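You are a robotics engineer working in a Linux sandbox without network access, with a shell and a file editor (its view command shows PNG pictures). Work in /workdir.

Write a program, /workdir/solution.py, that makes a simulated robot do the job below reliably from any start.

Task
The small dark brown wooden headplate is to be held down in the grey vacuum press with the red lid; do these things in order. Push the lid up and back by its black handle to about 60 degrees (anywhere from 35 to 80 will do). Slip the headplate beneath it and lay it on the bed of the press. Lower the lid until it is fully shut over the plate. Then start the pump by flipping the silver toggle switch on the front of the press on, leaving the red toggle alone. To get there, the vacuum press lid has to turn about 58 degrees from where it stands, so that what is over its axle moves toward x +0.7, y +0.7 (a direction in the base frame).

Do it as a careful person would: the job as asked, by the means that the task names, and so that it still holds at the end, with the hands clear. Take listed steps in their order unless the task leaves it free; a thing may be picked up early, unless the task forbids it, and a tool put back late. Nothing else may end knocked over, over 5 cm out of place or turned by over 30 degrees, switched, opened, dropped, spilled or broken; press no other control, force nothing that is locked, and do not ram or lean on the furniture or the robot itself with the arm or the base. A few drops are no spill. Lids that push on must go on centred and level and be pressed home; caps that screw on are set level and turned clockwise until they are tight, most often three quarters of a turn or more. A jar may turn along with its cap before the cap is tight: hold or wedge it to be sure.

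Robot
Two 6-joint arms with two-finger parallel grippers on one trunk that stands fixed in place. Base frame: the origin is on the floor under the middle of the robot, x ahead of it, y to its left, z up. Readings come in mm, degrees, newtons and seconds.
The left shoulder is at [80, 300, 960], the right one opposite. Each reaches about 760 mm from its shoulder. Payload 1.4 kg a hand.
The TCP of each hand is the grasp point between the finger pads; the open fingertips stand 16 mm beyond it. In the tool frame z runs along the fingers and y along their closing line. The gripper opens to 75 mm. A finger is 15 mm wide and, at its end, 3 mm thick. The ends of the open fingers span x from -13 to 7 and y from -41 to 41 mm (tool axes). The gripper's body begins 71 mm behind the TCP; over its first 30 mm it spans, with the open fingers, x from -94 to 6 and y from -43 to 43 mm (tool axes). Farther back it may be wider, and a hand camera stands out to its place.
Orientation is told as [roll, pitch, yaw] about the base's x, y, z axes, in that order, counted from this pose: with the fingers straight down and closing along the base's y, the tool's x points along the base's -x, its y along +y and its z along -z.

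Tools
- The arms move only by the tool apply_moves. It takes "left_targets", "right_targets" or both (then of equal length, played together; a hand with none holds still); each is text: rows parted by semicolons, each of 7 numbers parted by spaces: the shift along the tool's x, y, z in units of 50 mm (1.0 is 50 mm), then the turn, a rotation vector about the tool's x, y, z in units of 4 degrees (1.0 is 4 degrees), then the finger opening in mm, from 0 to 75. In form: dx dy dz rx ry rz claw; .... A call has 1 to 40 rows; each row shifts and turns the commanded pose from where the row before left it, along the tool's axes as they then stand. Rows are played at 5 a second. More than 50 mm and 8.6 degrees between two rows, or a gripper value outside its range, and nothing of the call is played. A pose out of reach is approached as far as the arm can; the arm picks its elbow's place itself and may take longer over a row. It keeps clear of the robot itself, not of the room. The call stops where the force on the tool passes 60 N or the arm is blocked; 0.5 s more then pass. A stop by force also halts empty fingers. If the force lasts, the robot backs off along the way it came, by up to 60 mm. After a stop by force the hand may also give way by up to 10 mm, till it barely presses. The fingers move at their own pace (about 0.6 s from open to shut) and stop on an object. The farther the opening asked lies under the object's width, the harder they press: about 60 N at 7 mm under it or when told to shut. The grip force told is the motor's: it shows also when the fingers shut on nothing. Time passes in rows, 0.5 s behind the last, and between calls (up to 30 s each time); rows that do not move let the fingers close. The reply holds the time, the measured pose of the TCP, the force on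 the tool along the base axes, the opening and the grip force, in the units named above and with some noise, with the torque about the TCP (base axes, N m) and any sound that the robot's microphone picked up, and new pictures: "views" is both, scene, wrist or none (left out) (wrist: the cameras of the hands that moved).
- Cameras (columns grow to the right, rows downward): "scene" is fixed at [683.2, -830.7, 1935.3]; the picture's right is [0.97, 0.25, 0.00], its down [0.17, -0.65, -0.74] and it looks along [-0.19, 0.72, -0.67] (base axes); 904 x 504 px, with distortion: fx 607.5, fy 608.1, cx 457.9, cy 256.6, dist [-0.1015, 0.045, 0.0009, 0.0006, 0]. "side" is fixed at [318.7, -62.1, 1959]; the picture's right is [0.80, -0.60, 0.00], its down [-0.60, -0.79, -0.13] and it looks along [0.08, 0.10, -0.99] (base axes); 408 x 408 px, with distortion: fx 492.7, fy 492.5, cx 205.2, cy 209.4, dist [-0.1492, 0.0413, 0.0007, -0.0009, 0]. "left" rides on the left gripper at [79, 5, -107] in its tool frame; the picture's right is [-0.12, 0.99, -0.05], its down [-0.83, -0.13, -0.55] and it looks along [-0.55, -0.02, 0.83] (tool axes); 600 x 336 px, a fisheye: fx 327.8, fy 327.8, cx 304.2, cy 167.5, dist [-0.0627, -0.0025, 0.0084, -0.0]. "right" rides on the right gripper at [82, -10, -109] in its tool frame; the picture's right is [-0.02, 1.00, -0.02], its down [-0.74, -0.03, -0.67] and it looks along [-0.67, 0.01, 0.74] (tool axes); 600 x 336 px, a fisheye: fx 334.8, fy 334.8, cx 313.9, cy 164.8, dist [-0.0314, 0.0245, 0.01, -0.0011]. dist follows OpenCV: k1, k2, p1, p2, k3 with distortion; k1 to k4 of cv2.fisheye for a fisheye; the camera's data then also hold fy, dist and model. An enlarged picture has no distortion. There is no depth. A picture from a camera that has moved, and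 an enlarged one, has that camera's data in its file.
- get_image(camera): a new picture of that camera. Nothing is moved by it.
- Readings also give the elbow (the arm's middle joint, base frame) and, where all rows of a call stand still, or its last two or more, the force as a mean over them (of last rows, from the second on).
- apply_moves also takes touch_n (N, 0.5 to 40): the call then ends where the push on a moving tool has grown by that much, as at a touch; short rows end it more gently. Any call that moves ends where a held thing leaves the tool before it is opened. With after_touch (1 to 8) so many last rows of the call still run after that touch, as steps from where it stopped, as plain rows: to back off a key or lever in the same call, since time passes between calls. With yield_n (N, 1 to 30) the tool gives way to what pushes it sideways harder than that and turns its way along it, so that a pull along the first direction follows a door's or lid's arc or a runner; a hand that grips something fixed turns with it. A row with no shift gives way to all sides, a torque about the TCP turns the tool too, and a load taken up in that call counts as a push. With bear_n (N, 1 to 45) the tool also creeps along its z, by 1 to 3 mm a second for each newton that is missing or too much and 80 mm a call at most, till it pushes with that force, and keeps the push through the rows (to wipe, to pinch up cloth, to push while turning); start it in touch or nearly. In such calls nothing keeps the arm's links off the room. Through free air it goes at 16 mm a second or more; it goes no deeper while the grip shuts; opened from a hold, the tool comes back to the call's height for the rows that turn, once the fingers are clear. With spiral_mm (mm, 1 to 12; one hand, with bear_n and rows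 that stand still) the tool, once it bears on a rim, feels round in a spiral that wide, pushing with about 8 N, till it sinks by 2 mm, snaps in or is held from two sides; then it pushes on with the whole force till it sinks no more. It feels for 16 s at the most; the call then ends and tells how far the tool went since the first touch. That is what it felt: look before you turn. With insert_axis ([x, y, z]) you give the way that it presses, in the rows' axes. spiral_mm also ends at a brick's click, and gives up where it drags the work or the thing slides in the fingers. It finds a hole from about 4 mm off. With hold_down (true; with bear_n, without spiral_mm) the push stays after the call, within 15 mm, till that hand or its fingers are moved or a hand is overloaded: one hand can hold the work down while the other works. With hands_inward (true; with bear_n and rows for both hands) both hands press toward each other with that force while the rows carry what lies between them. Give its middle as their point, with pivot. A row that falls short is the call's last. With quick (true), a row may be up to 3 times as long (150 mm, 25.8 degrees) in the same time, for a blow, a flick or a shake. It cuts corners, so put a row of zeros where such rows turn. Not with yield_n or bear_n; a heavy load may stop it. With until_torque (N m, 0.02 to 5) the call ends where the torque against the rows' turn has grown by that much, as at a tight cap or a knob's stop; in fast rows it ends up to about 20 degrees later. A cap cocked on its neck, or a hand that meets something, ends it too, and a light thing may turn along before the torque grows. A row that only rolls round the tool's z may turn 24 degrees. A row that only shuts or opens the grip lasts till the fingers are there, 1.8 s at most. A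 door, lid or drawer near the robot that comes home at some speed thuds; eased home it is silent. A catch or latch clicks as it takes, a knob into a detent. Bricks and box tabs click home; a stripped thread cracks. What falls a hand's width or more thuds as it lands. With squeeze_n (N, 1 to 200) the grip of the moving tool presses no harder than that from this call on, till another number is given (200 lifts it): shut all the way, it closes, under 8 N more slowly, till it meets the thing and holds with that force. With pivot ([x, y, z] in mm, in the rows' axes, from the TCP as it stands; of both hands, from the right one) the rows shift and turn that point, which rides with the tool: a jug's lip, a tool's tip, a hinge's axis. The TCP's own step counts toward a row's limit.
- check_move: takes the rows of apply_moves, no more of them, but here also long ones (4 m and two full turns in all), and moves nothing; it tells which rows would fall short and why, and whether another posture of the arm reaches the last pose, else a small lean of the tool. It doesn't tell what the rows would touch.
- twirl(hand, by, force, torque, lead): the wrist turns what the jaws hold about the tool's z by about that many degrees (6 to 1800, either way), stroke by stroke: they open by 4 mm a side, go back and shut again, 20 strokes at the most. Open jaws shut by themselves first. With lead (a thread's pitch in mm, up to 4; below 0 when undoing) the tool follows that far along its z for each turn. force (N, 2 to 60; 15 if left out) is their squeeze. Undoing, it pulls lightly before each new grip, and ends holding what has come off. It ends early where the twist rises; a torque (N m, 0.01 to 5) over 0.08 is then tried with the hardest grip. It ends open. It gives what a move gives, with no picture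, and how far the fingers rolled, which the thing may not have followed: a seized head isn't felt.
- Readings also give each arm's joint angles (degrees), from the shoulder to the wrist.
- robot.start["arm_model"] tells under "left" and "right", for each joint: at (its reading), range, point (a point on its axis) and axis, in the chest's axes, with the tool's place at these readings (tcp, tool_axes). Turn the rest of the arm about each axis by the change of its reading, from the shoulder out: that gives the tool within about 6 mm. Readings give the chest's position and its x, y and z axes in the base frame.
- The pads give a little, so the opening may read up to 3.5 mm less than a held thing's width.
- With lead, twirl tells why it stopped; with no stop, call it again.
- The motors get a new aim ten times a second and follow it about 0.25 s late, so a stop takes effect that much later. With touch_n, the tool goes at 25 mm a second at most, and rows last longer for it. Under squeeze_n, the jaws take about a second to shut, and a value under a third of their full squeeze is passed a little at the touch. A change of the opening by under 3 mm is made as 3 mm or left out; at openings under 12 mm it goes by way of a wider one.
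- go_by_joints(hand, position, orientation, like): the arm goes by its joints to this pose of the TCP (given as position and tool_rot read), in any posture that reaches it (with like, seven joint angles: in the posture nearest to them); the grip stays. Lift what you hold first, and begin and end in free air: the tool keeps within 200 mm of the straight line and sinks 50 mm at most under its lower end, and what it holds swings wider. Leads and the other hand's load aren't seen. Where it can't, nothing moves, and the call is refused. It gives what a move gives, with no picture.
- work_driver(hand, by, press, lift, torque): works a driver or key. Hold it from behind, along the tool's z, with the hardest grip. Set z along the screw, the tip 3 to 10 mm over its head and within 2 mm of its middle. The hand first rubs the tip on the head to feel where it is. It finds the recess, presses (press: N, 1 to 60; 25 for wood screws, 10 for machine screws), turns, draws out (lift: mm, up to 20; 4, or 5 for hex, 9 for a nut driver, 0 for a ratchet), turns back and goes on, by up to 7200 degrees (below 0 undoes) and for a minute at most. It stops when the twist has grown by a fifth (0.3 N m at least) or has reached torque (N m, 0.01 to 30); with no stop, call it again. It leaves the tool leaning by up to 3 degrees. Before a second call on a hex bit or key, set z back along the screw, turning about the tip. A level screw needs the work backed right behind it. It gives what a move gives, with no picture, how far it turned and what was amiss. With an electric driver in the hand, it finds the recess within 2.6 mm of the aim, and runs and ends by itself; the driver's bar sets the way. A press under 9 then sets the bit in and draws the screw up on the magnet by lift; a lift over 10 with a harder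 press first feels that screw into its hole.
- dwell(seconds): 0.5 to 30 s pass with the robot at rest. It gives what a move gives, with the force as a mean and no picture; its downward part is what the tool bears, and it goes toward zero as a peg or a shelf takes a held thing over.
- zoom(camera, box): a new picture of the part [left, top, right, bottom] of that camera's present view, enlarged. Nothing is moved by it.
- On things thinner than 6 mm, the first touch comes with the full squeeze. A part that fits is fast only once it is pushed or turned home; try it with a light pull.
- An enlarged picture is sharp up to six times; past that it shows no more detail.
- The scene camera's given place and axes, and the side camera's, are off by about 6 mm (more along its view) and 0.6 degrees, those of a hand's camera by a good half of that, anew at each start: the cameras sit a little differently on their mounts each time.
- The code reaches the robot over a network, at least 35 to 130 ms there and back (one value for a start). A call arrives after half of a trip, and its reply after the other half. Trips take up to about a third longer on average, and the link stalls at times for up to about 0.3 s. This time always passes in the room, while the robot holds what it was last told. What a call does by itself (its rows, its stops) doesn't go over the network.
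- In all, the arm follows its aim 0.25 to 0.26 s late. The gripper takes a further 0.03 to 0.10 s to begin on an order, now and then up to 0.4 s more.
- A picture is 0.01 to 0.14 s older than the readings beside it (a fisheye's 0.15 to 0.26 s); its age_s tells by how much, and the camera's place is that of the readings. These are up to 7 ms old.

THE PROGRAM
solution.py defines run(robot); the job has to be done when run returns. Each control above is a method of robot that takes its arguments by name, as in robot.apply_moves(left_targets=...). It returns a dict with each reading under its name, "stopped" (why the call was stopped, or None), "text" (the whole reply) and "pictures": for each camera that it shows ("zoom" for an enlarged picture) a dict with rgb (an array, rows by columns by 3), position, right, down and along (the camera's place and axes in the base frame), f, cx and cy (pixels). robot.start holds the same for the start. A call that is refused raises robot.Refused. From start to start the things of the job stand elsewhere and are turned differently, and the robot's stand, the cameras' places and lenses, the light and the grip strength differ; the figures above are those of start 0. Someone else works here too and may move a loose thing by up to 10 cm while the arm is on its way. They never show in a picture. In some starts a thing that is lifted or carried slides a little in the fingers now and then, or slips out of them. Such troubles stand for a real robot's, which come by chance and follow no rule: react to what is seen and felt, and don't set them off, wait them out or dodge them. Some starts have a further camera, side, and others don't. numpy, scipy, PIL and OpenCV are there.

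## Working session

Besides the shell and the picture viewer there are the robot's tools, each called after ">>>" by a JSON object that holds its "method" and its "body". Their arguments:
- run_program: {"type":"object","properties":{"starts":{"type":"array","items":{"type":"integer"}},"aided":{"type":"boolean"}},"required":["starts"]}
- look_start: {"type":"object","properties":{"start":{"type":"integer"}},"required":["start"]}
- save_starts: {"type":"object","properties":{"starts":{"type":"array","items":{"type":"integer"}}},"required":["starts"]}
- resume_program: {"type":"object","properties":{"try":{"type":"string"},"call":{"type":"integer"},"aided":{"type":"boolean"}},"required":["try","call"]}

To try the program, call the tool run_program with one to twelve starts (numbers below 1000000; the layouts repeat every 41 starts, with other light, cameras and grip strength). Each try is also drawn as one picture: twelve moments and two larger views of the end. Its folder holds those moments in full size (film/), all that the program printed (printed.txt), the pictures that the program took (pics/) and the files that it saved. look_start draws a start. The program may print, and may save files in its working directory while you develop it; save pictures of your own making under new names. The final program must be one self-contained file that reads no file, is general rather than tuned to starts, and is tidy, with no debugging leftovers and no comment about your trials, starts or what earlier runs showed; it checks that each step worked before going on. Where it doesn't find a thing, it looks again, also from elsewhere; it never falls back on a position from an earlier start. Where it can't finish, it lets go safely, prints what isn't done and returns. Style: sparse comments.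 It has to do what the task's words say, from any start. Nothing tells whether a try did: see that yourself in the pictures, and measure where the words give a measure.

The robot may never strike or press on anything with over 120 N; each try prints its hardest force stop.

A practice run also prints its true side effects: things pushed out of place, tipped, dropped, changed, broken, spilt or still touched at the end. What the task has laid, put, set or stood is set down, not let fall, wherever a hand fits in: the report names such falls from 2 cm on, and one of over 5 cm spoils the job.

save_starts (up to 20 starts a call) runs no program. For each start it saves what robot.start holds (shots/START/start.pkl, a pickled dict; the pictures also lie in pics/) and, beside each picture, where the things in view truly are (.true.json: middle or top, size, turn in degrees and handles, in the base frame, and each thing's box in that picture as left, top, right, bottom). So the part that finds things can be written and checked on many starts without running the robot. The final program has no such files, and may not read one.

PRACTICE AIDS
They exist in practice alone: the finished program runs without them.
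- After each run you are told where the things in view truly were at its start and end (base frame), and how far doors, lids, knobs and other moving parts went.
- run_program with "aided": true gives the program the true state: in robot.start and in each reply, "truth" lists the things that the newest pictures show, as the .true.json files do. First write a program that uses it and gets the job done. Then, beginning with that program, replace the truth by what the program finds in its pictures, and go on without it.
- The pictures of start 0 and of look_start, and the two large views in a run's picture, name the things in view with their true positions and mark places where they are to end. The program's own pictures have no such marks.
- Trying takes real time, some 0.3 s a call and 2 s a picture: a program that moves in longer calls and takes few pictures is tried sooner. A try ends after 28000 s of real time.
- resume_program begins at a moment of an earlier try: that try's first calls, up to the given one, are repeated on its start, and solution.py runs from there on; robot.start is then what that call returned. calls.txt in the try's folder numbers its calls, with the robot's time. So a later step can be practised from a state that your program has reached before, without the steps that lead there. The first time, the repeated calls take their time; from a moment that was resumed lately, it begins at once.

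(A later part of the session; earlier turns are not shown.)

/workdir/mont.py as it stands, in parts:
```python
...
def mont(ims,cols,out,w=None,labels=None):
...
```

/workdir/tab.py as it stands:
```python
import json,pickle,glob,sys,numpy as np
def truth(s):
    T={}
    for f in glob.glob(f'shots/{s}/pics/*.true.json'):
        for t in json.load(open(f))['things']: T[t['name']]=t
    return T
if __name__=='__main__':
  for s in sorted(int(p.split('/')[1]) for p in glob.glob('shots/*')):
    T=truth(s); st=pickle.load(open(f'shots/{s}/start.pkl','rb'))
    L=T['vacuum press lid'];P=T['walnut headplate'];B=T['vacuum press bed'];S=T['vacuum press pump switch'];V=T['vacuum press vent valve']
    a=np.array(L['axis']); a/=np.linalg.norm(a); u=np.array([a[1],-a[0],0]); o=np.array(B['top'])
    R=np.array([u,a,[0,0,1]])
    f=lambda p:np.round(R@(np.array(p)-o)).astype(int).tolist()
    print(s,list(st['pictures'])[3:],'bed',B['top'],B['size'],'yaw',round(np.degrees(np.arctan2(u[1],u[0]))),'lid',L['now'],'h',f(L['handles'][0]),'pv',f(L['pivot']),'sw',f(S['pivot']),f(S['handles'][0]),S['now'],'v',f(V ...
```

```bash
cd /workdir && cat src/f_arm.py src/g_cell.py
```

```text
from e_see import *  # build

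STIFFNESS = np.array([80, 80, 80, 10, 10, 10]) * 1000 * np.radians(1)**2
DOWN = np.diag([-1.0, 1.0, -1.0])


class Setback(Exception):
    """A step went wrong in a way that a new attempt may mend."""


def distance(a, b):
    """Difference of two poses in mm, a degree counting as one."""
    return np.linalg.norm(to_step(inv(a) @ b))


class Arm:
    """Moves one arm. Joint angles are the true ones, and poses are in the press frame."""

    def __init__(self, robot, hand, survey):
        self.robot, self.hand, self.survey = robot, hand, survey
        self.reading = robot.start
        self.chain = Chain(robot.start["arm_model"][hand], np.array(robot.start["chest position"]))
        self.limits = self.chain.low, self.chain.high
        self.aim = self.as_read()
        self.home = self.chain.solve(self.aim)[0]
        self.mount = inv(self.aim) @ View(robot.start["pictures"][hand]).pose
        self.gap, self.load, self.way_out = WIDE, None, None
        self.sightings, self.sighted_at = 0, self.home

    def read(self, name):
        return self.reading[f"{self.hand}_{name}"]

    def as_read(self):
        rot = Rotation.from_euler("xyz", self.read("tool_rot"), degrees=True).as_matrix()
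        return frame(rot @ DOWN, self.read("position"))

    def offsets(self, state=None):
        return self.survey.error((self.hand, "joints"), state)

    def joints(self):
        return self.chain.solve(self.as_read())[0] + self.offsets()

    def lens(self, state=None):
        return self.mount @ from_step(self.survey.error((self.hand, "lens"), state))

    def site(self, state=None):
        """The press in the chain's frame. The reading is taken to be nearly true at the first pose."""
        read, true = self.chain.tool([self.home, self.home + self.offsets(state)])[:, :3, 3]
        stand = from_step(self.survey.error((self.hand, "stand"), state))
        return frame(at=true) @ stand @ frame(at=-read) @ self.survey.press(state)

    def here(self):
        return inv(self.site()) @ self.chain.tool(self.joints())

    def solve(self, poses):
        self.chain.low = self.limits[0] + np.maximum(self.offsets(), 0)
        self.chain.high = self.limits[1] + np.minimum(self.offsets(), 0)
        return self.chain.solve(self.site() @ poses)

    def balls(self):
        centres, radii = arm_balls(self.chain, self.joints(), hand_balls(self.lens(), WIDE, self.load))
        return carry(inv(self.site()), centres), radii

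    def play(self, path, **options):
        poses = self.chain.tool(np.array(path) - self.offsets())
        rows = []
        for pose in poses:
            step = to_step(inv(self.aim) @ pose)
            parts = int(max(np.linalg.norm(step[:3]) / 40, np.linalg.norm(step[3:]) / 8)) + 1
            marks = [between(self.aim, pose, k / parts) for k in range(parts + 1)]
            for a, b in zip(marks, marks[1:]):
                row = np.r_[to_step(inv(a) @ b) / [50, 50, 50, 4, 4, 4], self.gap]
                rows.append(" ".join(f"{x:.5f}" for x in row))
            self.aim = pose
        for first in range(0, len(rows), 40):
            targets = {f"{self.hand}_targets": ";".join(rows[first:first + 40])}
            self.reading = self.robot.apply_moves(**targets, **options)
            if self.reading["stopped"]:
                self.aim = self.as_read()
                raise Setback(f"the {self.hand} arm was stopped: {self.reading['stopped']}")

    def grip(self, gap, squeeze=None):
        self.gap = gap
        options = {"squeeze_n": squeeze} if squeeze else {}
        row = f"0 0 0 0 0 0 {gap}"
        self.reading = self.robot.apply_moves(**{f"{self.hand}_targets": f"{row};{row}"}, **options)
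        return self.read("finger_gap")

    def pause(self, seconds=0.5):
        self.reading = self.robot.dwell(seconds=seconds)

    def follow(self, path):
        """Plays a path that begins where the arm stands."""
        self.aim = self.as_read()
        self.play(path)

    def line(self, pose, step=12.0):
        here = self.here()
        parts = int(distance(here, pose) / step) + 1
        self.follow(self.solve(np.array([between(here, pose, (k + 1) / parts) for k in range(parts)]))[0])

    def settle(self, pose, tolerance=1.8):
        """Goes straight to a pose in free air, and takes out what friction leaves of the way."""
        self.line(pose)
        added = np.zeros(6)
        for attempt in range(8):
            miss = to_step(inv(self.here()) @ pose)
            added += miss
            if np.linalg.norm(miss) < tolerance + 0.25 * attempt or np.linalg.norm(added) > 30:
                break
            self.line(pose)
        if distance(self.here(), pose) > tolerance + 4:
            self.line(self.here() @ from_step(miss - added))
            raise Setback(f"the {self.hand} hand is held up")

    def lead(self, q, force):
        """How far the soft joints must be aimed ahead to push with a force, and the give in mm."""
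        points = self.chain.tool(q[..., None, :] + 0.01 * np.eye(7, 6))[..., :3, 3]
        slope = (points[..., :6, :] - points[..., 6:, :]) @ self.site()[:3, :3] / 0.01
        ahead = slope @ force / STIFFNESS
        return ahead, (ahead[..., None] * slope).sum(-2)

    def push(self, q, force, pace=12.0):
        aim = np.clip(q + self.lead(q, force)[0], self.chain.low + 1, self.chain.high - 1)
        aim[2] = max(aim[2], 6 - self.chain.crook)
        start = self.chain.solve(self.aim)[0] + self.offsets()
        self.play(np.linspace(start, aim, int(Space.length([start, aim]) / pace) + 2)[1:])

    def drive(self, poses, contact, stride, most, bearing=np.zeros(3), stray=25.0, finish=0.0):
        """Moves a load along poses, raising the push till the point in contact keeps up. The tool also bears
        across its way, and with finish it eases up to the end and presses home. Tells the share done."""
        path, points = self.solve(poses)[0], carry(poses, contact)
        ways, bearing = unit(np.gradient(points, axis=0)), np.broadcast_to(bearing, points.shape)
        marks = np.r_[0, np.cumsum(np.linalg.norm(np.diff(points, axis=0), axis=1))]
        force, goal, before = 0.0, None, 0.0
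        for _ in range(70):
            point = carry(self.here(), contact)
            n = np.linalg.norm(points - point, axis=1).argmin()
            done = marks[n] + (point - points[n]) @ ways[n]
            if np.linalg.norm(np.cross(point - points[n], ways[n])) > stray:
                raise Setback(f"the {self.hand} hand slipped off")
            if force > most or done > marks[-1] - 2:
                break
            if goal is not None:
                give = max(self.lead(path[n], ways[n])[1] @ ways[n], 1.0)
                change = np.clip(0.7 * (marks[goal] - done) / give, -3, 3)
                force += max(change, 0.4) if done < before + 1 else change
            if finish and force > finish and done > marks[-1] - 8:
                break
            step = np.clip(0.45 * (marks[-1] - done), 4, stride) if finish else stride
            goal, before = min(np.searchsorted(marks, done + step), len(marks) - 1), done
            self.push(path[goal], force * ways[goal] + bearing[goal], 12 * step / stride)
        if finish and done > marks[-1] - 8:
            self.push(path[-1], finish * ways[-1] + bearing[-1], 4)
        self.relax()
        return done / marks[-1]

    def relax(self):
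        """Takes the aim back to where the arm is, so that nothing springs when the grip opens."""
        self.push(self.joints(), np.zeros(3))

    def withdraw(self):
        """Leaves a place of contact by way_out, a shift in the tool frame."""
        pose, self.way_out = self.here() @ frame(at=self.way_out), None
        self.line(pose)
from f_arm import *  # build

REST = np.array([0.0, -30.0, 105.0, 75.0, 0.0, 0.0])


class Cell:
    """What is known of the press, the plate and the arms, and the means to look and to get about."""

    def __init__(self, robot):
        self.robot, self.survey = robot, Survey()
        self.arms = [Arm(robot, hand, self.survey) for hand in HANDS]
        pictures = robot.start["pictures"]
        self.cameras = {name: View(pictures[name]) for name in ("side", "scene") if name in pictures}
        self.lid, self.lid_doubt = 0.0, 3.0
        self.plate = None
        self.viewpoints = []

    def mask_arms(self, view, arms):
        for arm in arms:
            centres, radii = arm.balls()
            for centre, radius in zip(carry(inv(view.pose) @ self.survey.press(), centres), radii):
                view.hide(centre[None], radius[None] + 8)
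        return view

    def fixed_view(self, camera, point=(0, 0, 0), radius=300):
        """An enlarged picture, and the press's pose in it as a function of the survey's state."""
        whole = self.cameras[camera]
        seen = carry(inv(whole.pose) @ self.survey.press(), point)
        half = np.minimum(whole.focal[0] * radius / max(seen[2], 300), whole.size / 2)
        centre = np.clip(whole.pixels(seen), half, whole.size - half)
        box = [int(x) for x in np.r_[centre - half, centre + half]]
        view = self.mask_arms(View(self.robot.zoom(camera=camera, box=box)["pictures"]["zoom"]), self.arms)
        return view, lambda state: inv(view.pose @ from_step(self.survey.error(camera, state))) @ self.survey.press(state)

    def hand_view(self, arm):
        arm.pause()
        view = View(self.robot.get_image(camera=arm.hand)["pictures"][arm.hand])
        q = arm.joints() - arm.offsets()
        self.survey.loosen(arm.hand, 0.1 + min(Space.length([q, arm.sighted_at]) / 300, 1))
        arm.sighted_at = q
        self.mask_hand(arm, view)
        return view, lambda state: inv(arm.chain.tool(q + arm.offsets(state)) @ arm.lens(state)) @ arm.site(state)

    def mask_hand(self, arm, view):
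        """Checks how the camera sits by the outline of the open fingers, and masks the gripper."""
        body = np.array([(x, y, -72) for x in (-90, 0) for y in range(-60, 61, 30)])
        view.hide(carry(inv(arm.lens()), body), np.full(len(body), 11.0))
        fingers = finger_solids(arm.read("finger_gap"))
        if arm.gap == WIDE and arm.sightings < 4:
            modes = self.survey.modes(lambda state: inv(arm.lens(state)))
            fit = Fit(view, fingers, [], lambda p: {"hand": inv(arm.lens(self.survey.state + modes @ p))}, 6)
            if fit.share > 0.55:
                self.survey.learn(modes, fit)
        for finger in fingers:
            corners = finger.corners
            dense = np.linspace(corners, np.roll(corners, -1, 0), 6, axis=1).reshape(-1, 3)
            outline = view.pixels(carry(inv(arm.lens()), dense[6:-6])).round().astype(np.int32)
            cv2.fillPoly(view.hidden, [outline], 255)
            cv2.polylines(view.hidden, [outline], True, 255, 13)

    def look(self, source, *where):
        """Takes a picture with an arm or a fixed camera, and lays the press over it."""
        view, pose = self.hand_view(source) if source in self.arms else self.fixed_view(source, *where)
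        modes, fits = self.survey.modes(pose), []
        for wide, lid, doubt in ((1, self.lid, self.lid_doubt), (1, 0, 1), (1, 45, 10), (3, self.lid, 3)):

            def place(p):
                press = pose(self.survey.state + wide * modes @ p[:6])
                return {"press": press, "lid": press @ lid_frame(lid + doubt * p[6])}

            fit = Fit(view, PRESS_SOLIDS + LID_SOLIDS, BACKDROP, place, 7)
            fits.append((fit.score - 6 * bool(fits), fit, wide, lid, doubt))
            if fit.share > 0.75:
                break
        _, fit, wide, lid, doubt = max(fits, key=lambda found: found[0])
        if fit.share > 0.55 and fit.found.sum() > 30:
            self.survey.cov += (wide**2 - 1) * modes @ modes.T
            self.survey.learn(wide * modes, fit)
            count, share = fit.support(LID_SOLIDS)
            if count > 20 and share > 0.5:
                self.lid, self.lid_doubt = lid + doubt * fit.p[6], max(doubt * np.sqrt(fit.spread[6, 6]), 0.4)
            if source in self.arms:
                source.sightings += 1
        return view, pose

    def trace(self, sight, solid, pose, doubt):
        """Fits one solid, expected at a pose in the press frame, in a picture that was looked at."""
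        view, press_pose = sight
        modes = self.survey.modes(press_pose)

        def place(p):
            press = press_pose(self.survey.state + modes @ p[:6])
            return {"press": press, "lid": press @ lid_frame(self.lid), solid.part: press @ pose @ from_step(p[6:] * doubt)}

        fit = Fit(view, [solid], FIXTURES, place, 12)
        return fit, modes, pose @ from_step(fit.p[6:] * doubt)

    def spot_plate(self, sight):
        """Seeks the plate on the bench and on the bed in one picture. Tells whether it was seen."""
        view, press_pose = sight
        press = press_pose(self.survey.state)
        poses = {"press": press, "lid": press @ lid_frame(self.lid)}
        spots = plate_spots(view, poses, False) + plate_spots(view, poses, True)
        doubt, best = np.array([7, 7, 0, 0, 0, 6]), None
        for spot in spots + ([] if self.plate is None else [self.plate]):
            fit, modes, pose = self.trace(sight, PLATE_SOLID, spot, doubt)
            sure = (np.sqrt(np.diag(fit.spread)[6:]) * doubt).max() < 5
            if sure and fit.share > 0.65 and fit.found.sum() >= 15 and (not best or fit.score > best[0].score):
                best = fit, modes, pose
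        if best:
            self.survey.learn(best[1], best[0])
            self.plate = best[2]
        return bool(best)

    def space(self, arm, gap=WIDE, load=None, slack=0.0, lid=None, spare=()):
        """The room as an arm has to mind it, but for the spared boxes."""
        site = arm.site()
        fixed = [box for box in ROOM_BOXES + RIM_BOXES + [PUMP_BOX, LITTER_BOX] if box not in spare]
        moving = [box for box in (LID_BOX, DIAPHRAGM_BOX, HANDLE_BOX) if box not in spare]
        boxes = [(site, fixed), (site @ lid_frame(self.lid if lid is None else lid), moving)]
        return Space(arm.chain, hand_balls(arm.lens(), gap, load, slack), boxes)

    def travel(self, arm, goal, allowed=None):
        """Takes an arm to joint angles on a clear way, the other arm resting."""
        other = self.arms[1 - self.arms.index(arm)]
        if goal is not REST:
            self.rest(other)
        space = self.space(arm, max(arm.gap, arm.read("finger_gap")), arm.load)
        centres, radii = other.balls()
        space.other = carry(arm.site(), centres), radii
        for margin in (28, 18) if arm.sightings > 1 else (45, 32):
            path = space.route(arm.joints(), goal, margin, allowed)
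            if path is not None:
                return arm.follow(path[1:])
        raise Setback(f"no clear way for the {arm.hand} arm")

    def rest(self, arm):
        if np.abs(arm.joints() - REST).max() > 8:
            self.travel(arm, REST)

    def go(self, arm, pose, allowed=None, gap=None):
        if gap not in (None, arm.gap):
            if gap > arm.gap and self.space(arm, gap).clearance(arm.joints()) < 15:
                self.rest(arm)
            arm.grip(gap)
        self.travel(arm, arm.solve(pose)[0], allowed)

    def look_at(self, arm, point, ranges=(220, 290, 360), heights=(25, 40, 55), bearings=range(-110, 111, 20)):
        """Looks at a point with a hand's camera, from a place that was not used before."""
        far, height, around, roll = grid(ranges, heights, bearings, range(0, 360, 30))
        rot = turn(2, around) @ turn(1, 90 + height)
        eyes = point - far[:, None] * rot[..., 2]
        cameras = frame(rot @ turn(2, roll) @ turn(0, -9), eyes)
        poses = cameras @ inv(arm.lens())
        origin = frame(at=-np.asarray(point, float))
        free = cast(FIXTURES, {"press": origin, "lid": origin @ lid_frame(self.lid)}, -rot[..., 2])[0] > far
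        cost = np.where(free, np.linalg.norm(arm.solve(poses)[0] - arm.joints(), axis=1) / 80, np.inf)
        for eye in self.viewpoints[-3:]:
            cost += np.maximum(180 - np.linalg.norm(eyes - eye, axis=1), 0) / 50
        _, n = choose(arm, cost, [(self.space(arm), poses, 30 if arm.sightings > 1 else 50)])
        if n is None:
            raise Setback(f"the {arm.hand} hand has no place to look from")
        self.viewpoints.append(eyes[n])
        self.go(arm, poses[n], gap=WIDE)
        return self.look(arm)

    def calibrate(self, arm):
        for _ in range(5):
            if arm.sightings > 1:
                return
            self.look_at(arm, (-140, 60, 30))
        raise Setback(f"the {arm.hand} camera doesn't find the press")


def grid(*axes):
    return [a.ravel() for a in np.meshgrid(*[np.array(axis, float) for axis in axes], indexing="ij")]


def rate(arm, cost, stages, only_best=False):
    """Costs of candidates. Each stage is a space, a pose for every candidate and the clearance that
    it needs. Being near a limit or an obstacle adds to the cost; what can't be done costs infinity."""
    joints, spare = np.zeros((len(stages), len(cost), 6)), np.full(len(cost), 12.0)
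    alive = np.flatnonzero(np.isfinite(cost))
    for q, (space, poses, _) in zip(joints, stages):
        q[alive], left = arm.solve(poses[alive])
        spare[alive] = np.minimum(spare[alive], left)
        alive = alive[left > 1.5]
        alive = alive[space.usable(q[alive])]
    cost, total = cost + (12 - spare) / 5, np.full(len(cost), np.inf)
    alive = alive[np.argsort(cost[alive])]
    for first in range(0, len(alive), 150):
        batch = alive[first:first + 150]
        if only_best and cost[batch[0]] >= total.min():
            break
        room = np.full(len(batch), 14.0)
        for q, (space, _, need) in zip(joints, stages):
            keep = room >= 0
            room[keep] = np.minimum(room[keep], space.clearance(q[batch[keep]]) - need)
        total[batch] = np.where(room >= 0, cost[batch] + (14 - room) / 4, np.inf)
    return total


def choose(arm, cost, stages):
    """Cost and index of the best candidate; the index is None if there is none."""
    total = rate(arm, cost, stages, True)
    return (total.min(), total.argmin()) if np.isfinite(total).any() else (np.inf, None)
```

```bash
cd /workdir && cat src/h_plan.py src/z_dbg.py
```

```text
from g_cell import *  # build

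NOTCH_GAP = 7.0
NOTCH = np.array([0.75, 0.0, 19.6])
RETREAT = np.array([0.0, 0.0, -30.0])
Stroke = collections.namedtuple("Stroke", "cost arm first last")


def notch_poses(setting):
    """Tool poses that seat the handle's bar in the notch between the nearly shut fingertips.
    A setting is the lid's angle, the place along the bar, and the hand's pitch, yaw and roll."""
    angle, along, pitch, yaw, roll = np.moveaxis(setting, -1, 0)
    rot = turn(2, yaw) @ turn(1, 90) @ turn(2, roll)
    corner = 6.25 * np.abs(rot[..., 1, 2]) + 3.6 * (1 - rot[..., 0, 2])
    seat = frame(rot, np.stack([-corner, along, 0 * along], -1) - rot @ NOTCH)
    return frame(turn(1, pitch), carry(lid_frame(angle), BAR)) @ seat


def rate_notch(cell, arm, settings, opening, free):
    """Costs and stages of settings at one angle of the lid; free adds the way to and from the bar."""
    angle, along, pitch, yaw, roll = settings.T
    poses = [notch_poses(settings) @ frame(at=back * RETREAT) for back in ((0, 0.5, 1) if free else (0,))]
    posts = carry(lid_frame(angle[0]), [(BAR[0], y, z) for y in (-POST, POST) for z in (44, 52, 60)])
    room = finger_distance(carry(inv(np.array(poses)), posts), NOTCH_GAP).min((0, -1)) - 3.6
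    slant = np.abs(angle - pitch + (-45 if opening else 15))
    cost = (slant / 28)**2 + (yaw / 40)**2 + (along / 24)**2
    good = (room > 1) & (slant < 58) & (yaw * np.sign(roll) < 40)
    space = cell.space(arm, NOTCH_GAP, slack=5, lid=angle[0], spare=[HANDLE_BOX])
    return np.where(good, cost, np.inf), [(space, pose, 7) for pose in poses]


def plan_stroke(cell, arm, start, end):
    """The best way for an arm to swing the lid between two angles, or None."""
    opening = end > start
    tops = np.column_stack(grid([max(start, end)], range(-24, 25, 8), range(-12, 81, 3), range(-70, 71, 5), (-90, 90)))
    top_costs, top_stages = rate_notch(cell, arm, tops, opening, True)
    changes = np.column_stack(grid([-abs(end - start)], [0], range(-70, 21, 5), range(-50, 51, 10), [0]))
    strokes = []
    for _ in range(3):
        top_cost, n = choose(arm, top_costs, top_stages)
        if n is None:
            break
        rated = [rate_notch(cell, arm, tops[n] + share * changes, opening, share == 1) for share in (1, 0.7, 0.4, 0.2)]
        costs = np.mean([costs for costs, _ in rated], 0) + np.abs(changes[:, 3]) / 50
        cost, m = choose(arm, costs, [stage for _, stages in rated for stage in stages])
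        if m is not None:
            strokes.append(Stroke(top_cost + cost, arm, *[tops[n], tops[n] + changes[m]][::-1 if opening else 1]))
        top_costs[np.linalg.norm((tops - tops[n])[:, 2:], axis=1) < 25] = np.inf
    return min(strokes, key=lambda stroke: stroke.cost, default=None)


def plan_flipping(cell, arm):
    """Cost, tool pose and point of contact for lifting the pump's lever on the side of the shut fingers."""
    side, yaw, pitch, roll = grid((-1, 1), range(-100, 61, 8), range(-16, 41, 4), range(-30, 31, 6))
    rot = turn(2, yaw) @ turn(1, 90 + pitch) @ turn(2, 90 * side + roll)
    face, contact = (np.array(v) * np.c_[side**2, side, side**2] for v in ((-0.12, 1, 0.17), (-5, 9, 4)))
    poses = frame(rot, carry(lever_frame(-THROW), LEVER_TIP)) @ frame(at=-contact)
    tilt = np.degrees(np.arccos(unit((rot @ face[..., None])[..., 0]) @ turn(1, -10)[:, 2]))
    give = arm.lead(arm.solve(poses)[0], EZ)[1][:, 2]
    space = cell.space(arm, 0, slack=5, spare=[PUMP_BOX, LITTER_BOX])
    stages = [(space, shift(x, 0, z) @ poses, 10) for x, z in ((0, 0), (0, -8), (-35, -8), (0, 30))]
    cost, n = choose(arm, np.where(tilt < 50, (tilt / 15)**2 + give / 2, np.inf), stages)
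    return (cost, None, None) if n is None else (cost, poses[n], contact[n])


def plate_grips():
    """Tool poses in the plate's frame that take it by its long sides, and their costs."""
    end, along, lean = grid((0, 180), range(-48, 49, 16), range(-40, 73, 8))
    rot = turn(1, 180 - lean)
    tips = rot @ FINGER_OUTLINE[5:7].T
    at = np.c_[along - 8 * rot[:, 0, 2], 0 * along, 3.5 - PLATE_HALF[2] - tips[:, 2].min(1)]
    return frame(turn(2, end)) @ frame(rot, at), (along / 32)**2 + (lean / 60)**2


GRIPS, GRIP_COSTS = plate_grips()
HOVER = shift(0, 0, 44)
Move = collections.namedtuple("Move", "cost arm grip goal sliding")


def lowering(cell, arm, poses, load=None):
    """Stages for setting the fingers, and a load, down on a floor from above."""
    spare = [LITTER_BOX]
    return [(cell.space(arm, WIDE, None, 1000, spare=spare), poses, 7),
            (cell.space(arm, WIDE, load, spare=spare + [BENCH_BOX] + [BODY_BOX] * (load is not None)), poses, 5),
            (cell.space(arm, WIDE, load, spare=spare), shift(0, 0, 22) @ poses, 6),
            (cell.space(arm, WIDE, load, spare=spare), HOVER @ poses, 8)]


def plan_laying(cell, arm, grip):
    """Cost and tool pose for laying the plate, held so, as near the middle of the bed as the arm gets."""
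    x, y, yaw, tip = grid(range(-60, 13, 12), range(-90, 91, 18), range(0, 360, 10), (0, -6, 6))
    plates = frame(turn(2, yaw) @ turn(1, tip), np.c_[x, y, 0 * x])
    reach = np.abs(plates[:, :3, :3]) @ PLATE_HALF
    plates[:, 2, 3] = reach[:, 2]
    poses = plates @ grip
    keep = (np.abs(np.c_[x, y]) + reach[:, :2] <= BED_HALF).all(1) & (poses[:, 0, 2] > -0.1)
    poses, cost = poses[keep], (np.hypot(x, y) / 16 + np.abs(tip) / 2)[keep]
    cost, n = choose(arm, cost, lowering(cell, arm, poses, inv(grip)))
    return cost, None if n is None else poses[n]


def taking_costs(cell, arm, plates, grip_costs):
    """Table of what each grip costs with the plate at each pose."""
    costs = np.full((len(plates), len(GRIPS)), np.inf)
    tried = np.isfinite(grip_costs)
    poses = (plates[:, None] @ GRIPS[tried]).reshape(-1, 4, 4)
    rated = rate(arm, np.tile(grip_costs[tried], len(plates)), lowering(cell, arm, poses))
    costs[:, tried] = rated.reshape(len(plates), tried.sum())
    return costs


def bench_spots(plate, turns):
    """Poses on the bench, on the plate's side of the press, to which it could be moved."""
    x, y, yaw = grid(range(-150, 101, 25), range(236, 321, 14), turns)
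    rot = turn(2, yaw + heading(plate))
    reach = np.abs(rot) @ PLATE_HALF
    fits = (x - reach[:, 0] > -195) & (y + reach[:, 1] < 360) & (y - reach[:, 1] > 204)
    return frame(rot, np.c_[x, y * np.sign(plate[1, 3]), 0 * x + BENCH_Z + PLATE_HALF[2]])[fits]


def plan_sliding(cell, arm, goal):
    """Cost and tool pose, in the plate's frame, for sliding the plate to goal under the shut fingertips."""
    along, yaw, pitch, roll = grid((-40, -20, 0, 20, 40), range(-120, 121, 10), range(25, 91, 8), range(0, 360, 30))
    rot = turn(2, yaw) @ turn(1, 90 + pitch) @ turn(2, roll)
    tips = carry(frame(rot), [(x, y, 15.5) for x in (-5.5, 7) for y in (-2, 2)])
    lowest = tips[np.arange(len(tips)), tips[..., 2].argmin(1)]
    poses = frame(rot, carry(cell.plate, np.c_[along, 0 * along, 0 * along + PLATE_HALF[2]]) - lowest)
    space = cell.space(arm, 0, slack=14, spare=[LITTER_BOX])
    way = goal[:3, 3] - cell.plate[:3, 3]
    stages = [(space, up @ frame(at=share * way) @ poses, 14) for share in (0, 0.5, 1) for up in (np.eye(4), HOVER)]
    cost, n = choose(arm, np.abs(along) / 30 + np.abs(pitch - 55) / 30, stages)
    return cost, None if n is None else inv(cell.plate) @ poses[n]


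def plan_plate(cell):
    """The next move: onto the bed (no goal), or first to a place on the bench from where that can be done."""
    laying, taking, moves = {}, {}, []
    for arm in cell.arms:
        laying[arm] = np.tile([plan_laying(cell, arm, grip)[0] for grip in GRIPS[:len(GRIPS) // 2]], 2)
        taking[arm] = taking_costs(cell, arm, cell.plate[None], GRIP_COSTS)[0]
        total = taking[arm] + laying[arm]
        moves.append(Move(total.min(), arm, GRIPS[total.argmin()], None, False))

    def onward(spots):
        costs = [taking_costs(cell, arm, spots, GRIP_COSTS + laying[arm]).min(1) for arm in cell.arms]
        return np.min(costs, 0) + np.linalg.norm(spots[:, :3, 3] - cell.plate[:3, 3], axis=1) / 150

    if min(move.cost for move in moves) > 11:
        spots = bench_spots(cell.plate, range(-105, 106, 15))
        later = onward(spots)
        spots, later = spots[np.argsort(later)[:60]], np.sort(later)[:60]
        for arm in cell.arms:
            total = taking_costs(cell, arm, spots, taking[arm]) + later[:, None]
            spot, grip = np.unravel_index(total.argmin(), total.shape)
            moves.append(Move(total.min() + 6, arm, GRIPS[grip], spots[spot], False))
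    if min(move.cost for move in moves) > 17:
        spots = bench_spots(cell.plate, [0])
        nearer = np.min([taking_costs(cell, arm, spots, GRIP_COSTS).min(1) for arm in cell.arms], 0) + 14
        later = np.minimum(onward(spots), nearer)
        later[np.linalg.norm(spots[:, :3, 3] - cell.plate[:3, 3], axis=1) < 25] = np.inf
        for spot, arm in itertools.product(np.argsort(later)[:3], cell.arms):
            cost, pose = plan_sliding(cell, arm, spots[spot])
            moves.append(Move(cost + later[spot] + 11, arm, pose, spots[spot], True))
    best = min(moves, key=lambda move: move.cost)
    return best if np.isfinite(best.cost) else None
import pickle,time,traceback,sys
np.set_printoptions(precision=1,suppress=True,linewidth=200)
_F=open('dbg.txt','w');_S={'n':0,'calls':0,'clock':0,'T':{},'P':None,'job':None,'pics':[]}
def _log(*a): print('%3d %5.1f'%(_S['calls'],_S['clock']),*a,file=_F,flush=True)
def _truth():
    T=_S['T']
    if not T: return ''
    o=''
    if 'vacuum press lid' in T: o+=' [lid %.1f'%T['vacuum press lid']['now']
    if 'vacuum press pump switch' in T: o+=' sw %.0f'%T['vacuum press pump switch']['now']
    if 'walnut headplate' in T and _S['P'] is not None:
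        p=T['walnut headplate'];L=inv(_S['P'])@frame(turn(2,p['yaw']),p['centre']);o+=' pl %s %.0f'%(L[:3,3],heading(L))
    return o+']'
class _Robot:
    def __init__(s,r):
        s.r=r;s.start=r.start;s.Refused=r.Refused
        if 'truth' in r.start:
            T=_S['T']={t['name']:t for t in r.start['truth']}
            L=T['vacuum press lid'];a=unit(L['axis']);R=np.array([[a[1],a[0],0],[-a[0],a[1],0],[0,0,1]]);_S['P']=frame(R,np.array(L['pivot'])-R@HINGE)
    def __getattr__(s,name):
        def call(**k):
            r=getattr(s.r,name)(**k);_S['calls']+=1;_S['clock']=r.get('clock',_S['clock'])
            _S['T'].update({t['name']:t for t in r.get('truth',[])})
            ex=[l for l in r['text'].split('\n') if l and not l.startswith(('left_','right_','chest','clock','left joints','right joints'))]
            if ex and name in('apply_moves','dwell'): _log('   TEXT',ex)
            if name=='apply_moves':
                h='left' if 'left_targets' in k else 'right'
                if np.linalg.norm(r[h+'_ft_force'])>28: _log('   FORCE',r[h+'_ft_force'])
            return r
        return call
_fit=Fit.__init__
def _fit2(s,view,traced,others,place,count,*a,**k):
    _fit(s,view,traced,others,place,count,*a,**k);kind=traced[0].part
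    who=sys._getframe(1).f_code.co_name
    if who=='search_press' or (kind=='plate' and sys._getframe(2).f_code.co_name=='spot_plate' and s.share<.4): return
    if not hasattr(view,'dbg'):
        _S['n']+=1;view.n=_S['n'];view.dbg=(255*(view.rgb[...,::-1]/255.)**.7).astype(np.uint8).copy()
    _log('   fit',view.n,kind,'%.2f'%s.share,int(s.found.sum()),'|p| %.1f'%np.linalg.norm(s.p))
    if s.outline is not None:
        for p,f in zip(view.pixels(s.outline.placed(place(s.p))),s.found): cv2.circle(view.dbg,tuple((p*16).astype(int)),14,((0,255,0) if kind=='press' else (255,255,0)) if f else (255,0,255),-1,cv2.LINE_AA,4)
    cv2.imwrite('f%03d.jpg'%view.n,view.dbg)
Fit.__init__=_fit2
def _wrap(cls,name,before=None,after=None):
    f=getattr(cls,name,None)
    if f is None: return
    def g(s,*a,**k):
        if before: before(s,*a,**k)
        try: r=f(s,*a,**k)
        except Setback as e:
            if name=='settle' or name=='play': _log('  !!',e,to_step(inv(a[0])@s.here()) if name=='settle' else '')
            raise
        if after: after(s,r,*a,**k)
        return r
    setattr(cls,name,g)
_wrap(Arm,'settle',after=lambda s,r,p,*a,**k:_log('  settle',p[:3,3],'miss',to_step(inv(p)@s.here())))
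_wrap(Arm,'push',after=lambda s,r,q,f,*a:_log('    push',f,'at',s.here()[:3,3],'off',(s.here()-inv(s.site())@s.chain.tool(q))[:3,3],'F',np.array(s.read('ft_force'))@s.site()[:3,:3],s.read('finger_gap'),_truth()))
_wrap(Arm,'grip',after=lambda s,r,*a,**k:_log('  grip',a,r))
_wrap(Cell,'travel',after=lambda s,r,arm,*a,**k:_log('  travel',arm.hand,arm.here()[:3,3],arm.joints().round(),_truth()))
def _b(s,src,*a,**k): _S['was']=src.here() if src in s.arms else None
_wrap(Cell,'look',_b,lambda s,r,src,*a,**k:_log('  look',getattr(src,'hand',src),'lid %.1f/%.1f'%(s.lid,s.lid_doubt),'' if _S['was'] is None else ('jump',(src.here()-_S['was'])[:3,3],src.offsets()),_truth()))
for _n in('spot_plate','check_plate'): _wrap(Job,_n,after=lambda s,r,*a,**k:_log('  plate',r,None if s.plate is None else (s.plate[:3,3],round(heading(s.plate),1).item()),_truth()))
def _b2(s,arm,*a): _S['was']=arm.load
_wrap(Job,'check_load',_b2,lambda s,r,arm,*a:_log('  load',to_step(inv(_S['was'])@arm.load),(arm.here()@arm.load)[:3,3],_truth()))
_wrap(Job,'best_stroke',after=lambda s,r,*a,**k:_log(' stroke',*(r and (r.arm.hand,r.first,r.last,round(float(r.cost),1)) or [None])))
for _n in('raise_hands','open_lid','load_plate','shut_lid','start_pump','leave','back_off'): _wrap(Job,_n,lambda s,*a,_n=_n:_log(_n.upper(),'cpu %.0f'%time.process_time(),_truth()))
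_pp=plan_plate
def plan_plate(c,*a):
    m=_pp(c,*a);_log(' plan',m and (round(float(m.cost),1),m.arm.hand,m.grip[:3,3],m.grip[:3,2],None if m.goal is None else (m.goal[:3,3],round(heading(m.goal))),m[4:]));return m
_run=run
def run(robot):
    try: _run(_Robot(robot))
    except Exception: traceback.print_exc(file=_F);_F.flush();raise
    _log('END cpu %.0f'%time.process_time())
```

```bash
cd /workdir && cat src/i_job.py; cat dev.py off.py
```

```text
from h_plan import *  # build

OPEN_AIM, OPEN_LEAST, SHUT = 58, 35.5, 1.2
OPEN_ENDS = (OPEN_AIM, 55, 52, 49, 46, 44, 42, 40, 38, 37, 36)


class Unfinished(Exception):
    """The job can't be taken any further."""


class Job(Cell):
    def attempts(self, count, step, failure):
        """Repeats a step, which tells whether its end is reached, and backs off after each setback."""
        for _ in range(count):
            try:
                if step():
                    return
            except Setback as setback:
                print(f"Trying again: {setback}.")
                self.back_off()
        raise Unfinished(failure)

    def back_off(self):
        for arm in self.arms:
            try:
                if arm.way_out is not None:
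                    arm.relax()
                    if arm.load is None and arm.gap == 0 and arm.read("finger_gap") > 2:
                        arm.grip(min(arm.read("finger_gap") + 14, WIDE))
                    arm.withdraw()
            except Setback:
                continue

    def find_press(self):
        views = list(self.cameras.values())
        for attempt in range(3):
            self.survey.guess = np.eye(4)
            height = self.arms[0].chain.base[2]
            score, pose = max((search_press(self.mask_arms(view, self.arms), height) for view in views),
                              key=lambda found: found[0])
            if score > 30:
                self.survey.guess = pose
                return
            for arm in self.arms:
                arm.line(shift(-40, 0, 80) @ arm.here())
            views = [View(self.robot.get_image(camera=name)["pictures"][name]) for name in self.cameras]
        raise Unfinished("the press was not found")

    def survey_lid(self):
        for camera in self.cameras:
            self.look(camera, (0, 0, self.lid), 280)

    def raise_hands(self):
        for arm in self.arms:
            here, space = arm.here(), self.space(arm)
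            ways = np.array([(x, y, 70) for x in (0, -30, -70, 30) for y in (0, -40, 40)], float)
            path = arm.solve(frame(at=np.multiply.outer(np.linspace(0.15, 1, 7), ways)) @ here)[0]
            room = np.minimum(space.clearance(path), 35).sum(0) - np.linalg.norm(ways, axis=1) / 4
            arm.follow(path[:, room.argmax()])
        return True

    def best_stroke(self, ends):
        for end in ends:
            strokes = [stroke for stroke in (plan_stroke(self, arm, self.lid, end) for arm in self.arms) if stroke]
            if strokes:
                return min(strokes, key=lambda stroke: stroke.cost - min(stroke.arm.sightings, 2))
        return None

    def seat_bar(self, arm, setting, bias):
        """Brings the fingertips against the bar, and tells the setting at the lid's angle as now seen."""
        def seat(back):
            setting[0] = max(self.lid, 0)
            return shift(0, 0, bias) @ notch_poses(setting) @ frame(at=back * RETREAT)

        self.go(arm, seat(1), gap=NOTCH_GAP)
        arm.settle(seat(1), 3)
        self.look(arm)
        arm.way_out = RETREAT
        for _ in range(4):
            arm.settle(seat(0.5), 2)
            self.look(arm)
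            arm.settle(seat(0.25), 1.2)
            arm.line(seat(-0.05), 4)
            if abs((inv(seat(0)) @ arm.here())[1, 3]) < 2.2:
                arm.aim = arm.as_read()
                return setting
        raise Setback("the fingertips missed the handle")

    def swing_lid(self, ends):
        """Swings the lid by its handle to the first of the angles that is in reach. Tells whether one was."""
        stroke = self.best_stroke(ends)
        if stroke is None:
            return False
        arm, opening = stroke.arm, stroke.last[0] > stroke.first[0]
        if arm.sightings < 2:
            self.calibrate(arm)
            return True
        settings = np.linspace(self.seat_bar(arm, stroke.first, -0.8 if opening else 0.8), stroke.last, 120)
        poses = notch_poses(settings)
        inward = unit((HINGE - carry(poses, NOTCH)) * [1, 0, 1])
        arm.push(arm.joints(), 2 * unit(turn(1, settings[0, 2])[:, 0] + inward[0]))
        self.lid_doubt = 8.0
        share = arm.drive(poses, NOTCH, 16, 30, (5 if opening else 3.5) * inward, 11, 0 if opening else 2.5)
        self.lid, self.lid_doubt = settings[0, 0] + share * (settings[-1, 0] - settings[0, 0]), 2.0
        arm.withdraw()
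        self.look(arm)
        return True

    def open_lid(self):
        self.survey_lid()
        if self.lid > OPEN_AIM - 6:
            return True
        ends = [end for end in OPEN_ENDS if end > self.lid + 3 * (self.lid > OPEN_LEAST)]
        return not self.swing_lid(ends) and self.lid > OPEN_LEAST

    def shut_lid(self):
        self.survey_lid()
        if self.lid < SHUT:
            return True
        self.swing_lid([0])
        return False

    def find_plate(self):
        """Looks for the plate with the fixed cameras, then with the hands from several places."""
        for arm in self.arms:
            self.rest(arm)
        for camera in self.cameras:
            if self.spot_plate(self.look(camera, (0, 120, -50), 290)):
                return
        for point in ((-70, 275, -100), (-20, 0, 15), (90, 275, -100), (-70, 275, -100), (0, -275, -100), (-20, 0, 15)):
            for arm in sorted(self.arms, key=lambda arm: np.linalg.norm(carry(arm.site(), point) - arm.chain.base)):
                try:
                    self.calibrate(arm)
                    if self.spot_plate(self.look_at(arm, point)):
                        return
                    break
                except Setback:
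                    continue
        raise Unfinished("the headplate was not found")

    def on_bed(self):
        return self.plate[2, 3] > 0

    def load_plate(self):
        for arm in self.arms:
            if arm.load is not None:
                return self.lay(arm, None)
        self.find_plate()
        if self.on_bed():
            return True
        move = plan_plate(self)
        if move is None:
            raise Unfinished("the headplate is out of reach")
        arm = move.arm
        if arm.sightings < 2:
            self.calibrate(arm)
            return False
        planned = self.plate
        self.go(arm, HOVER @ planned @ move.grip, gap=0 if move.sliding else WIDE)
        for height in (HOVER, shift(0, 0, 22)):
            arm.settle(height @ self.plate @ move.grip, 2.5)
            self.check_plate(self.look(arm), planned)
        pose = self.plate @ move.grip
        arm.way_out = HOVER[:3, 3] @ pose[:3, :3]
        if move.sliding:
            return self.slide(arm, pose, move.goal)
        arm.settle(shift(0, 0, 14) @ pose, 1.5)
        arm.settle(pose)
        if abs(arm.grip(0, 40) - 2 * PLATE_HALF[1]) > 7:
            raise Setback("the fingers missed the headplate")
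        arm.load = inv(arm.here()) @ self.plate
        arm.load[1, 3] = 0
        arm.withdraw()
        return self.lay(arm, move.goal)

    def check_plate(self, sight, planned):
        fit, modes, pose = self.trace(sight, PLATE_SOLID, self.plate, np.array([5, 5, 0, 0, 0, 3]))
        if fit.share < 0.5 or fit.found.sum() < 12 or distance(pose, planned) > 18:
            raise Setback("the headplate is not where it was")
        self.survey.learn(modes, fit)
        self.plate = pose

    def slide(self, arm, pose, goal):
        arm.settle(shift(0, 0, 5) @ pose)
        arm.line(pose)
        arm.push(arm.solve(pose)[0], -6 * EZ)
        way = np.multiply.outer(np.linspace(0, 1, 60), goal[:3, 3] - self.plate[:3, 3])
        arm.drive(frame(at=way) @ pose, 15 * EZ, 20, 14, bearing=6)
        arm.withdraw()
        return False

    def check_load(self, arm):
        """Sees whether the plate is still held, and how it sits in the fingers."""
        view, press_pose = self.hand_view(arm)
        if arm.read("finger_gap") < 2 * PLATE_HALF[1] - 8:
            arm.load = None
            raise Setback("the headplate slipped out of the fingers")
        press, doubt = press_pose(self.survey.state), np.array([5, 0.7, 3, 1.5, 5, 1])
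        poses = {"press": press, "lid": press @ lid_frame(self.lid)}
        fit = Fit(view, [PLATE_SOLID], FIXTURES,
                  lambda p: {**poses, "plate": inv(arm.lens()) @ arm.load @ from_step(p * doubt)}, 6)
        if fit.share > 0.5 and fit.found.sum() > 12:
            arm.load = arm.load @ from_step(fit.p * doubt)

    def lay(self, arm, goal):
        """Sets the plate down at a goal on the bench or, with none, on the bed."""
        self.check_load(arm)
        for _ in range(3):
            load = arm.load
            pose = plan_laying(self, arm, inv(load))[1] if goal is None else goal @ inv(load)
            if pose is None:
                goal, pose = self.plate, self.plate @ inv(load)
            self.go(arm, HOVER @ pose, lambda tools: (tools @ load)[:, 2, 2] > 0.85)
            self.check_load(arm)
            if distance(load, arm.load) < 5:
                break
        arm.settle(HOVER @ pose, 3)
        arm.way_out = HOVER[:3, 3] @ pose[:3, :3]
        arm.settle(shift(0, 0, 10) @ pose, 3)
        arm.line(shift(0, 0, -3) @ pose, 4)
        arm.push(arm.solve(shift(0, 0, -3) @ pose)[0], -2 * EZ)
        self.plate, arm.load = pose @ load, None
        arm.relax()
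        arm.grip(WIDE)
        arm.withdraw()
        return False

    def gauge_shows_vacuum(self, arm):
        for _ in range(3):
            view, pose = self.look_at(arm, GAUGE - 3 * EX, (170, 210), (5, 20), range(-40, 41, 10))
            needle = read_gauge(view, pose(self.survey.state))
            if needle is not None and needle > 30:
                return True
            arm.pause(3)
        return False

    def start_pump(self):
        plans = [(*plan_flipping(self, arm), arm) for arm in self.arms]
        _, pose, contact, arm = min(plans, key=lambda plan: plan[0] - min(plan[3].sightings, 2) / 2)
        if pose is None:
            raise Unfinished("the pump's switch is out of reach")
        self.calibrate(arm)
        self.go(arm, shift(-35, 0, -8) @ pose, gap=0)
        arm.way_out = -40 * pose[0, :3]
        for x in (-35, -15):
            arm.settle(shift(x, 0, -8) @ pose, 2.5)
            self.look(arm)
        arm.settle(shift(0, 0, -6) @ pose)
        arm.line(pose)
        arm.aim = arm.as_read()
        arm.drive(frame(at=np.linspace(0, [-3, 0, 21], 20)) @ pose, contact, 14, 45, stray=15)
        arm.withdraw()
        return self.gauge_shows_vacuum(arm)

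    def leave(self):
        self.back_off()
        for arm in self.arms:
            self.rest(arm)
        return True


def run(robot):
    job = Job(robot)
    try:
        job.find_press()
        job.survey_lid()
        job.attempts(2, job.raise_hands, "the hands are stuck")
        job.attempts(8, job.open_lid, "the lid is not open")
        job.attempts(14, job.load_plate, "the headplate is not on the bed")
        job.attempts(8, job.shut_lid, "the lid is not shut")
        job.attempts(4, job.start_pump, "the pump is not on")
        print("Done: the headplate is in the shut press and the pump is on.")
    except Unfinished as reason:
        print(f"Not done: {reason}.")
    job.attempts(3, job.leave, "")
import sys,json,pickle,glob
sys.path.insert(0,'src')
from a_geom import *
from tab import truth
from mont import mont
np.set_printoptions(precision=1,suppress=True,linewidth=170)
def load(path):
    d=json.load(open(path.replace('.png','.json'))); d['rgb']=cv2.imread(path)[...,::-1]; return View(d)
def press_truth(T):
    if not isinstance(T,dict): T={t['name']:t for t in T}
    L=T['vacuum press lid'];B=T['vacuum press bed'];S=T['vacuum press pump switch'];V=T['vacuum press vent valve']
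    A=np.array([[0,0,0],[-100,0,68],[124,0,28],[-132,130,-62],[-132,50,-62],[-153.75,130,-72.1],[-153.75,50,-72.1]],float)
    X=np.array([B['top'],L['handles'][0],L['pivot'],S['pivot'],V['pivot'],S['handles'][0],V['handles'][0]],float)
    a=A-A.mean(0);x=X-X.mean(0)
    yaw=np.degrees(np.arctan2((a[:,0]*x[:,1]-a[:,1]*x[:,0]).sum(),(a[:,:2]*x[:,:2]).sum()))
    R=turn(2,yaw); return frame(R,X.mean(0)-R@A.mean(0))
def plate_truth(T):
    if not isinstance(T,dict): T={t['name']:t for t in T}
    P=T['walnut headplate']; return frame(turn(2,P['yaw']),P['centre'])
def ortho(view,T,origin,e1,e2,r1,r2,s,grid=50):
    a=np.arange(r1[0],r1[1],1/s);b=np.arange(r2[0],r2[1],1/s)
    P=np.array(origin,float)+a[None,:,None]*np.array(e1)+b[:,None,None]*np.array(e2)
    px=view.pixels(carry(inv(view.pose)@T,P.reshape(-1,3))).reshape(len(b),len(a),2).astype(np.float32)
    im=cv2.remap(view.rgb[...,::-1].copy(),px[...,0],px[...,1],cv2.INTER_LINEAR)
    if grid:
      o=im.copy()
      for g in range(int(np.ceil(r1[0]/grid))*grid,int(r1[1]),grid):
        x=int(round((g-r1[0])*s));cv2.line(o,(x,0),(x,len(b)),(255,255,0),1);cv2.putText(o,str(g),(x+2,10),0,0.35,(255,255,255),1);cv2.putText(im,str(g),(x+2,10),0,0.35,(255,255,255),1)
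      for g in range(int(np.ceil(r2[0]/grid))*grid,int(r2[1]),grid):
        y=int(round((g-r2[0])*s));cv2.line(o,(0,y),(len(a),y),(255,255,0),1);cv2.putText(o,str(g),(2,y-2),0,0.35,(255,255,255),1);cv2.putText(im,str(g),(2,y-2),0,0.35,(255,255,255),1)
      im=cv2.addWeighted(im,0.65,o,0.35,0)
    return im
def draw_box(im,view,T,lo,hi,col=(0,255,0),s=1):
    lo=np.array(lo,float);hi=np.array(hi,float)
    for ax in range(3):
        i,j=(ax+1)%3,(ax+2)%3
        for a in (lo,hi):
            for b in (lo,hi):
                P=np.zeros((25,3));P[:,ax]=np.linspace(lo[ax],hi[ax],25);P[:,i]=a[i];P[:,j]=b[j]
                Pc=carry(inv(view.pose)@T,P)
                px=(view.pixels(Pc)+.5)*s-.5
                ok=Pc[:,2]>(0.1 if view.fisheye else 0.62)*np.hypot(Pc[:,0],Pc[:,1])
                if ok.sum()>1: cv2.polylines(im,[(px[ok]*16).astype(np.int32)],False,col,1,cv2.LINE_AA,4)
def bgr(v,s=1,gamma=1):
    im=cv2.resize(v.rgb[...,::-1],None,fx=s,fy=s,interpolation=cv2.INTER_CUBIC)
    return (255*(im/255.)**gamma).astype(np.uint8)
def meas(r,h): return frame(Rotation.from_euler('xyz',r[h+'_tool_rot'],degrees=True).as_matrix()@np.diag([-1,1,-1]),r[h+'_position'])
def start(s): return pickle.load(open(f'shots/{s}/start.pkl','rb'))
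from dev import *
import time
class Fake:
    def __init__(s,n): s.start=start(n)
def offline(n,Cell):
    c=Cell(Fake(n));T=truth(n);c.survey.guess=press_truth(T);c.plate=inv(c.survey.guess)@plate_truth(T);c.plate[2,3]=-107;return c
```

```bash
cd /workdir && ls runs | tail -30; for s in 25 27 2 5 66 107 53; do ls runs/010_start$s/pics/*.png | tail -3; done; cat src/y1.py; cat mont.py
```

```text
003_start6
003_start7
004_start7
005_start25
006_start1
006_start10
006_start25
006_start27
006_start3
006_start5
007_start10
007_start25
007_start5
008_start25
008_start5
009_start12
010_start10
010_start107
010_start2
010_start25
010_start27
010_start5
010_start53
010_start66
runs/010_start25/pics/174_right.png
runs/010_start25/pics/178_right.png
runs/010_start25/pics/179_zoom.png
runs/010_start27/pics/150_right.png
runs/010_start27/pics/154_right.png
runs/010_start27/pics/155_zoom.png
runs/010_start2/pics/152_right.png
runs/010_start2/pics/156_right.png
runs/010_start2/pics/157_zoom.png
runs/010_start5/pics/155_left.png
runs/010_start5/pics/158_left.png
runs/010_start5/pics/159_zoom.png
runs/010_start66/pics/171_right.png
runs/010_start66/pics/174_right.png
runs/010_start66/pics/175_zoom.png
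runs/010_start107/pics/180_right.png
runs/010_start107/pics/184_right.png
runs/010_start107/pics/185_zoom.png
runs/010_start53/pics/163_right.png
runs/010_start53/pics/167_right.png
runs/010_start53/pics/168_zoom.png
def _run(robot):
    job=Job(robot);job.find_press();job.raise_hands()
    now=lambda:_S['T']['vacuum press lid']['now']
    sw=lambda:_S['T']['vacuum press pump switch']['now']
    for _ in range(2):
        k=job.best_stroke(HandlePinch,0,(52,48,44,40,36));job.calibrate(k.arm)
    arm,hold=k.arm,k.hold
    job.go(arm,k.poses(0)@frame(at=hold.retreat),gap=24)
    for back in (1,.45):
        arm.settle(k.poses(0)@frame(at=back*hold.retreat),1+2*back);job.look(arm)
    arm.settle(k.poses(0));arm.grip(0,25);arm.aim=arm.as_read()
    E=k.angles[1];out=[]
    arm.drive(k.poses(np.linspace(0,1,80)),hold.contact,stride=20,most=45)
    for a in [E]+[a for a in (44,40,37,34,31,28,24,18,10) if a<E]:
        if a<now()-1:
            arm.grip(0,25);arm.drive(k.poses(np.linspace(now()/E,a/E,30)),hold.contact,stride=12,most=45)
        b=now();arm.grip(24);arm.pause(3);out.append('%.1f>%.1f'%(b,now()))
        if b-now()>1.6: break
    print(*out)
    arm.grip(0,25);arm.drive(k.poses(np.linspace(now()/E,0,60)),hold.contact,stride=16,most=45,finish=4)
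    arm.grip(24);arm.way_out=hold.retreat;arm.withdraw()
    cost,pose,contact=plan_flipping(job,arm)
    job.go(arm,shift(-35,0,-8)@pose,gap=0)
    for x in (-35,-20):
        arm.settle(shift(x,0,-8)@pose);job.look(arm)
    arm.settle(shift(0,0,-8)@pose);job.look(arm);arm.line(pose)
    q=arm.solve(shift(-2,0,12)@pose)[0];out=[]
    for f in np.arange(0,30,1.):
        arm.push(q,f*EZ);out.append('%d:%.0f/%.0f'%(f,sw(),(carry(arm.here(),contact)-carry(pose,contact))[2]))
        if sw()>40: break
    print(*out)
    arm.relax();arm.line(shift(-40,0,0)@arm.here())
    for i in range(3):
        job.look_at(arm,PUMP-20*EX-60*EY,(190,230),(10,25))
    job.look('scene',PUMP-60*EY,150)
import cv2,numpy as np,sys
def mont(ims,cols,out,w=None,labels=None):
    ims=[cv2.imread(i) if isinstance(i,str) else i for i in ims]
    if w is None: w=max(i.shape[1] for i in ims)
    ims=[cv2.resize(i,(w,int(i.shape[0]*w/i.shape[1])),interpolation=cv2.INTER_AREA if w<i.shape[1] else cv2.INTER_CUBIC) for i in ims]
    h=max(i.shape[0] for i in ims)
    rows=(len(ims)+cols-1)//cols
    M=np.zeros((rows*h,cols*w,3),np.uint8)
    for k,i in enumerate(ims):
        i=i.copy()
        if labels: cv2.putText(i,str(labels[k]),(4,18),0,0.6,(0,255,255),2)
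        M[k//cols*h:k//cols*h+i.shape[0],k%cols*w:k%cols*w+w]=i
    cv2.imwrite(out,M)
```

```bash
cd /workdir && cat > t26.py <<'E'
from dev import *
ims=[]
for s in (25,27,2,5,66,107,53):
    fs=sorted(f for f in glob.glob(f'runs/010_start{s}/pics/*.png') if 'zoom' not in f)
    ims+= [fs[-3],fs[-1]]
mont(ims[:12],3,'v/a.png')
E
python t26.py
```

```text
(no output)
```

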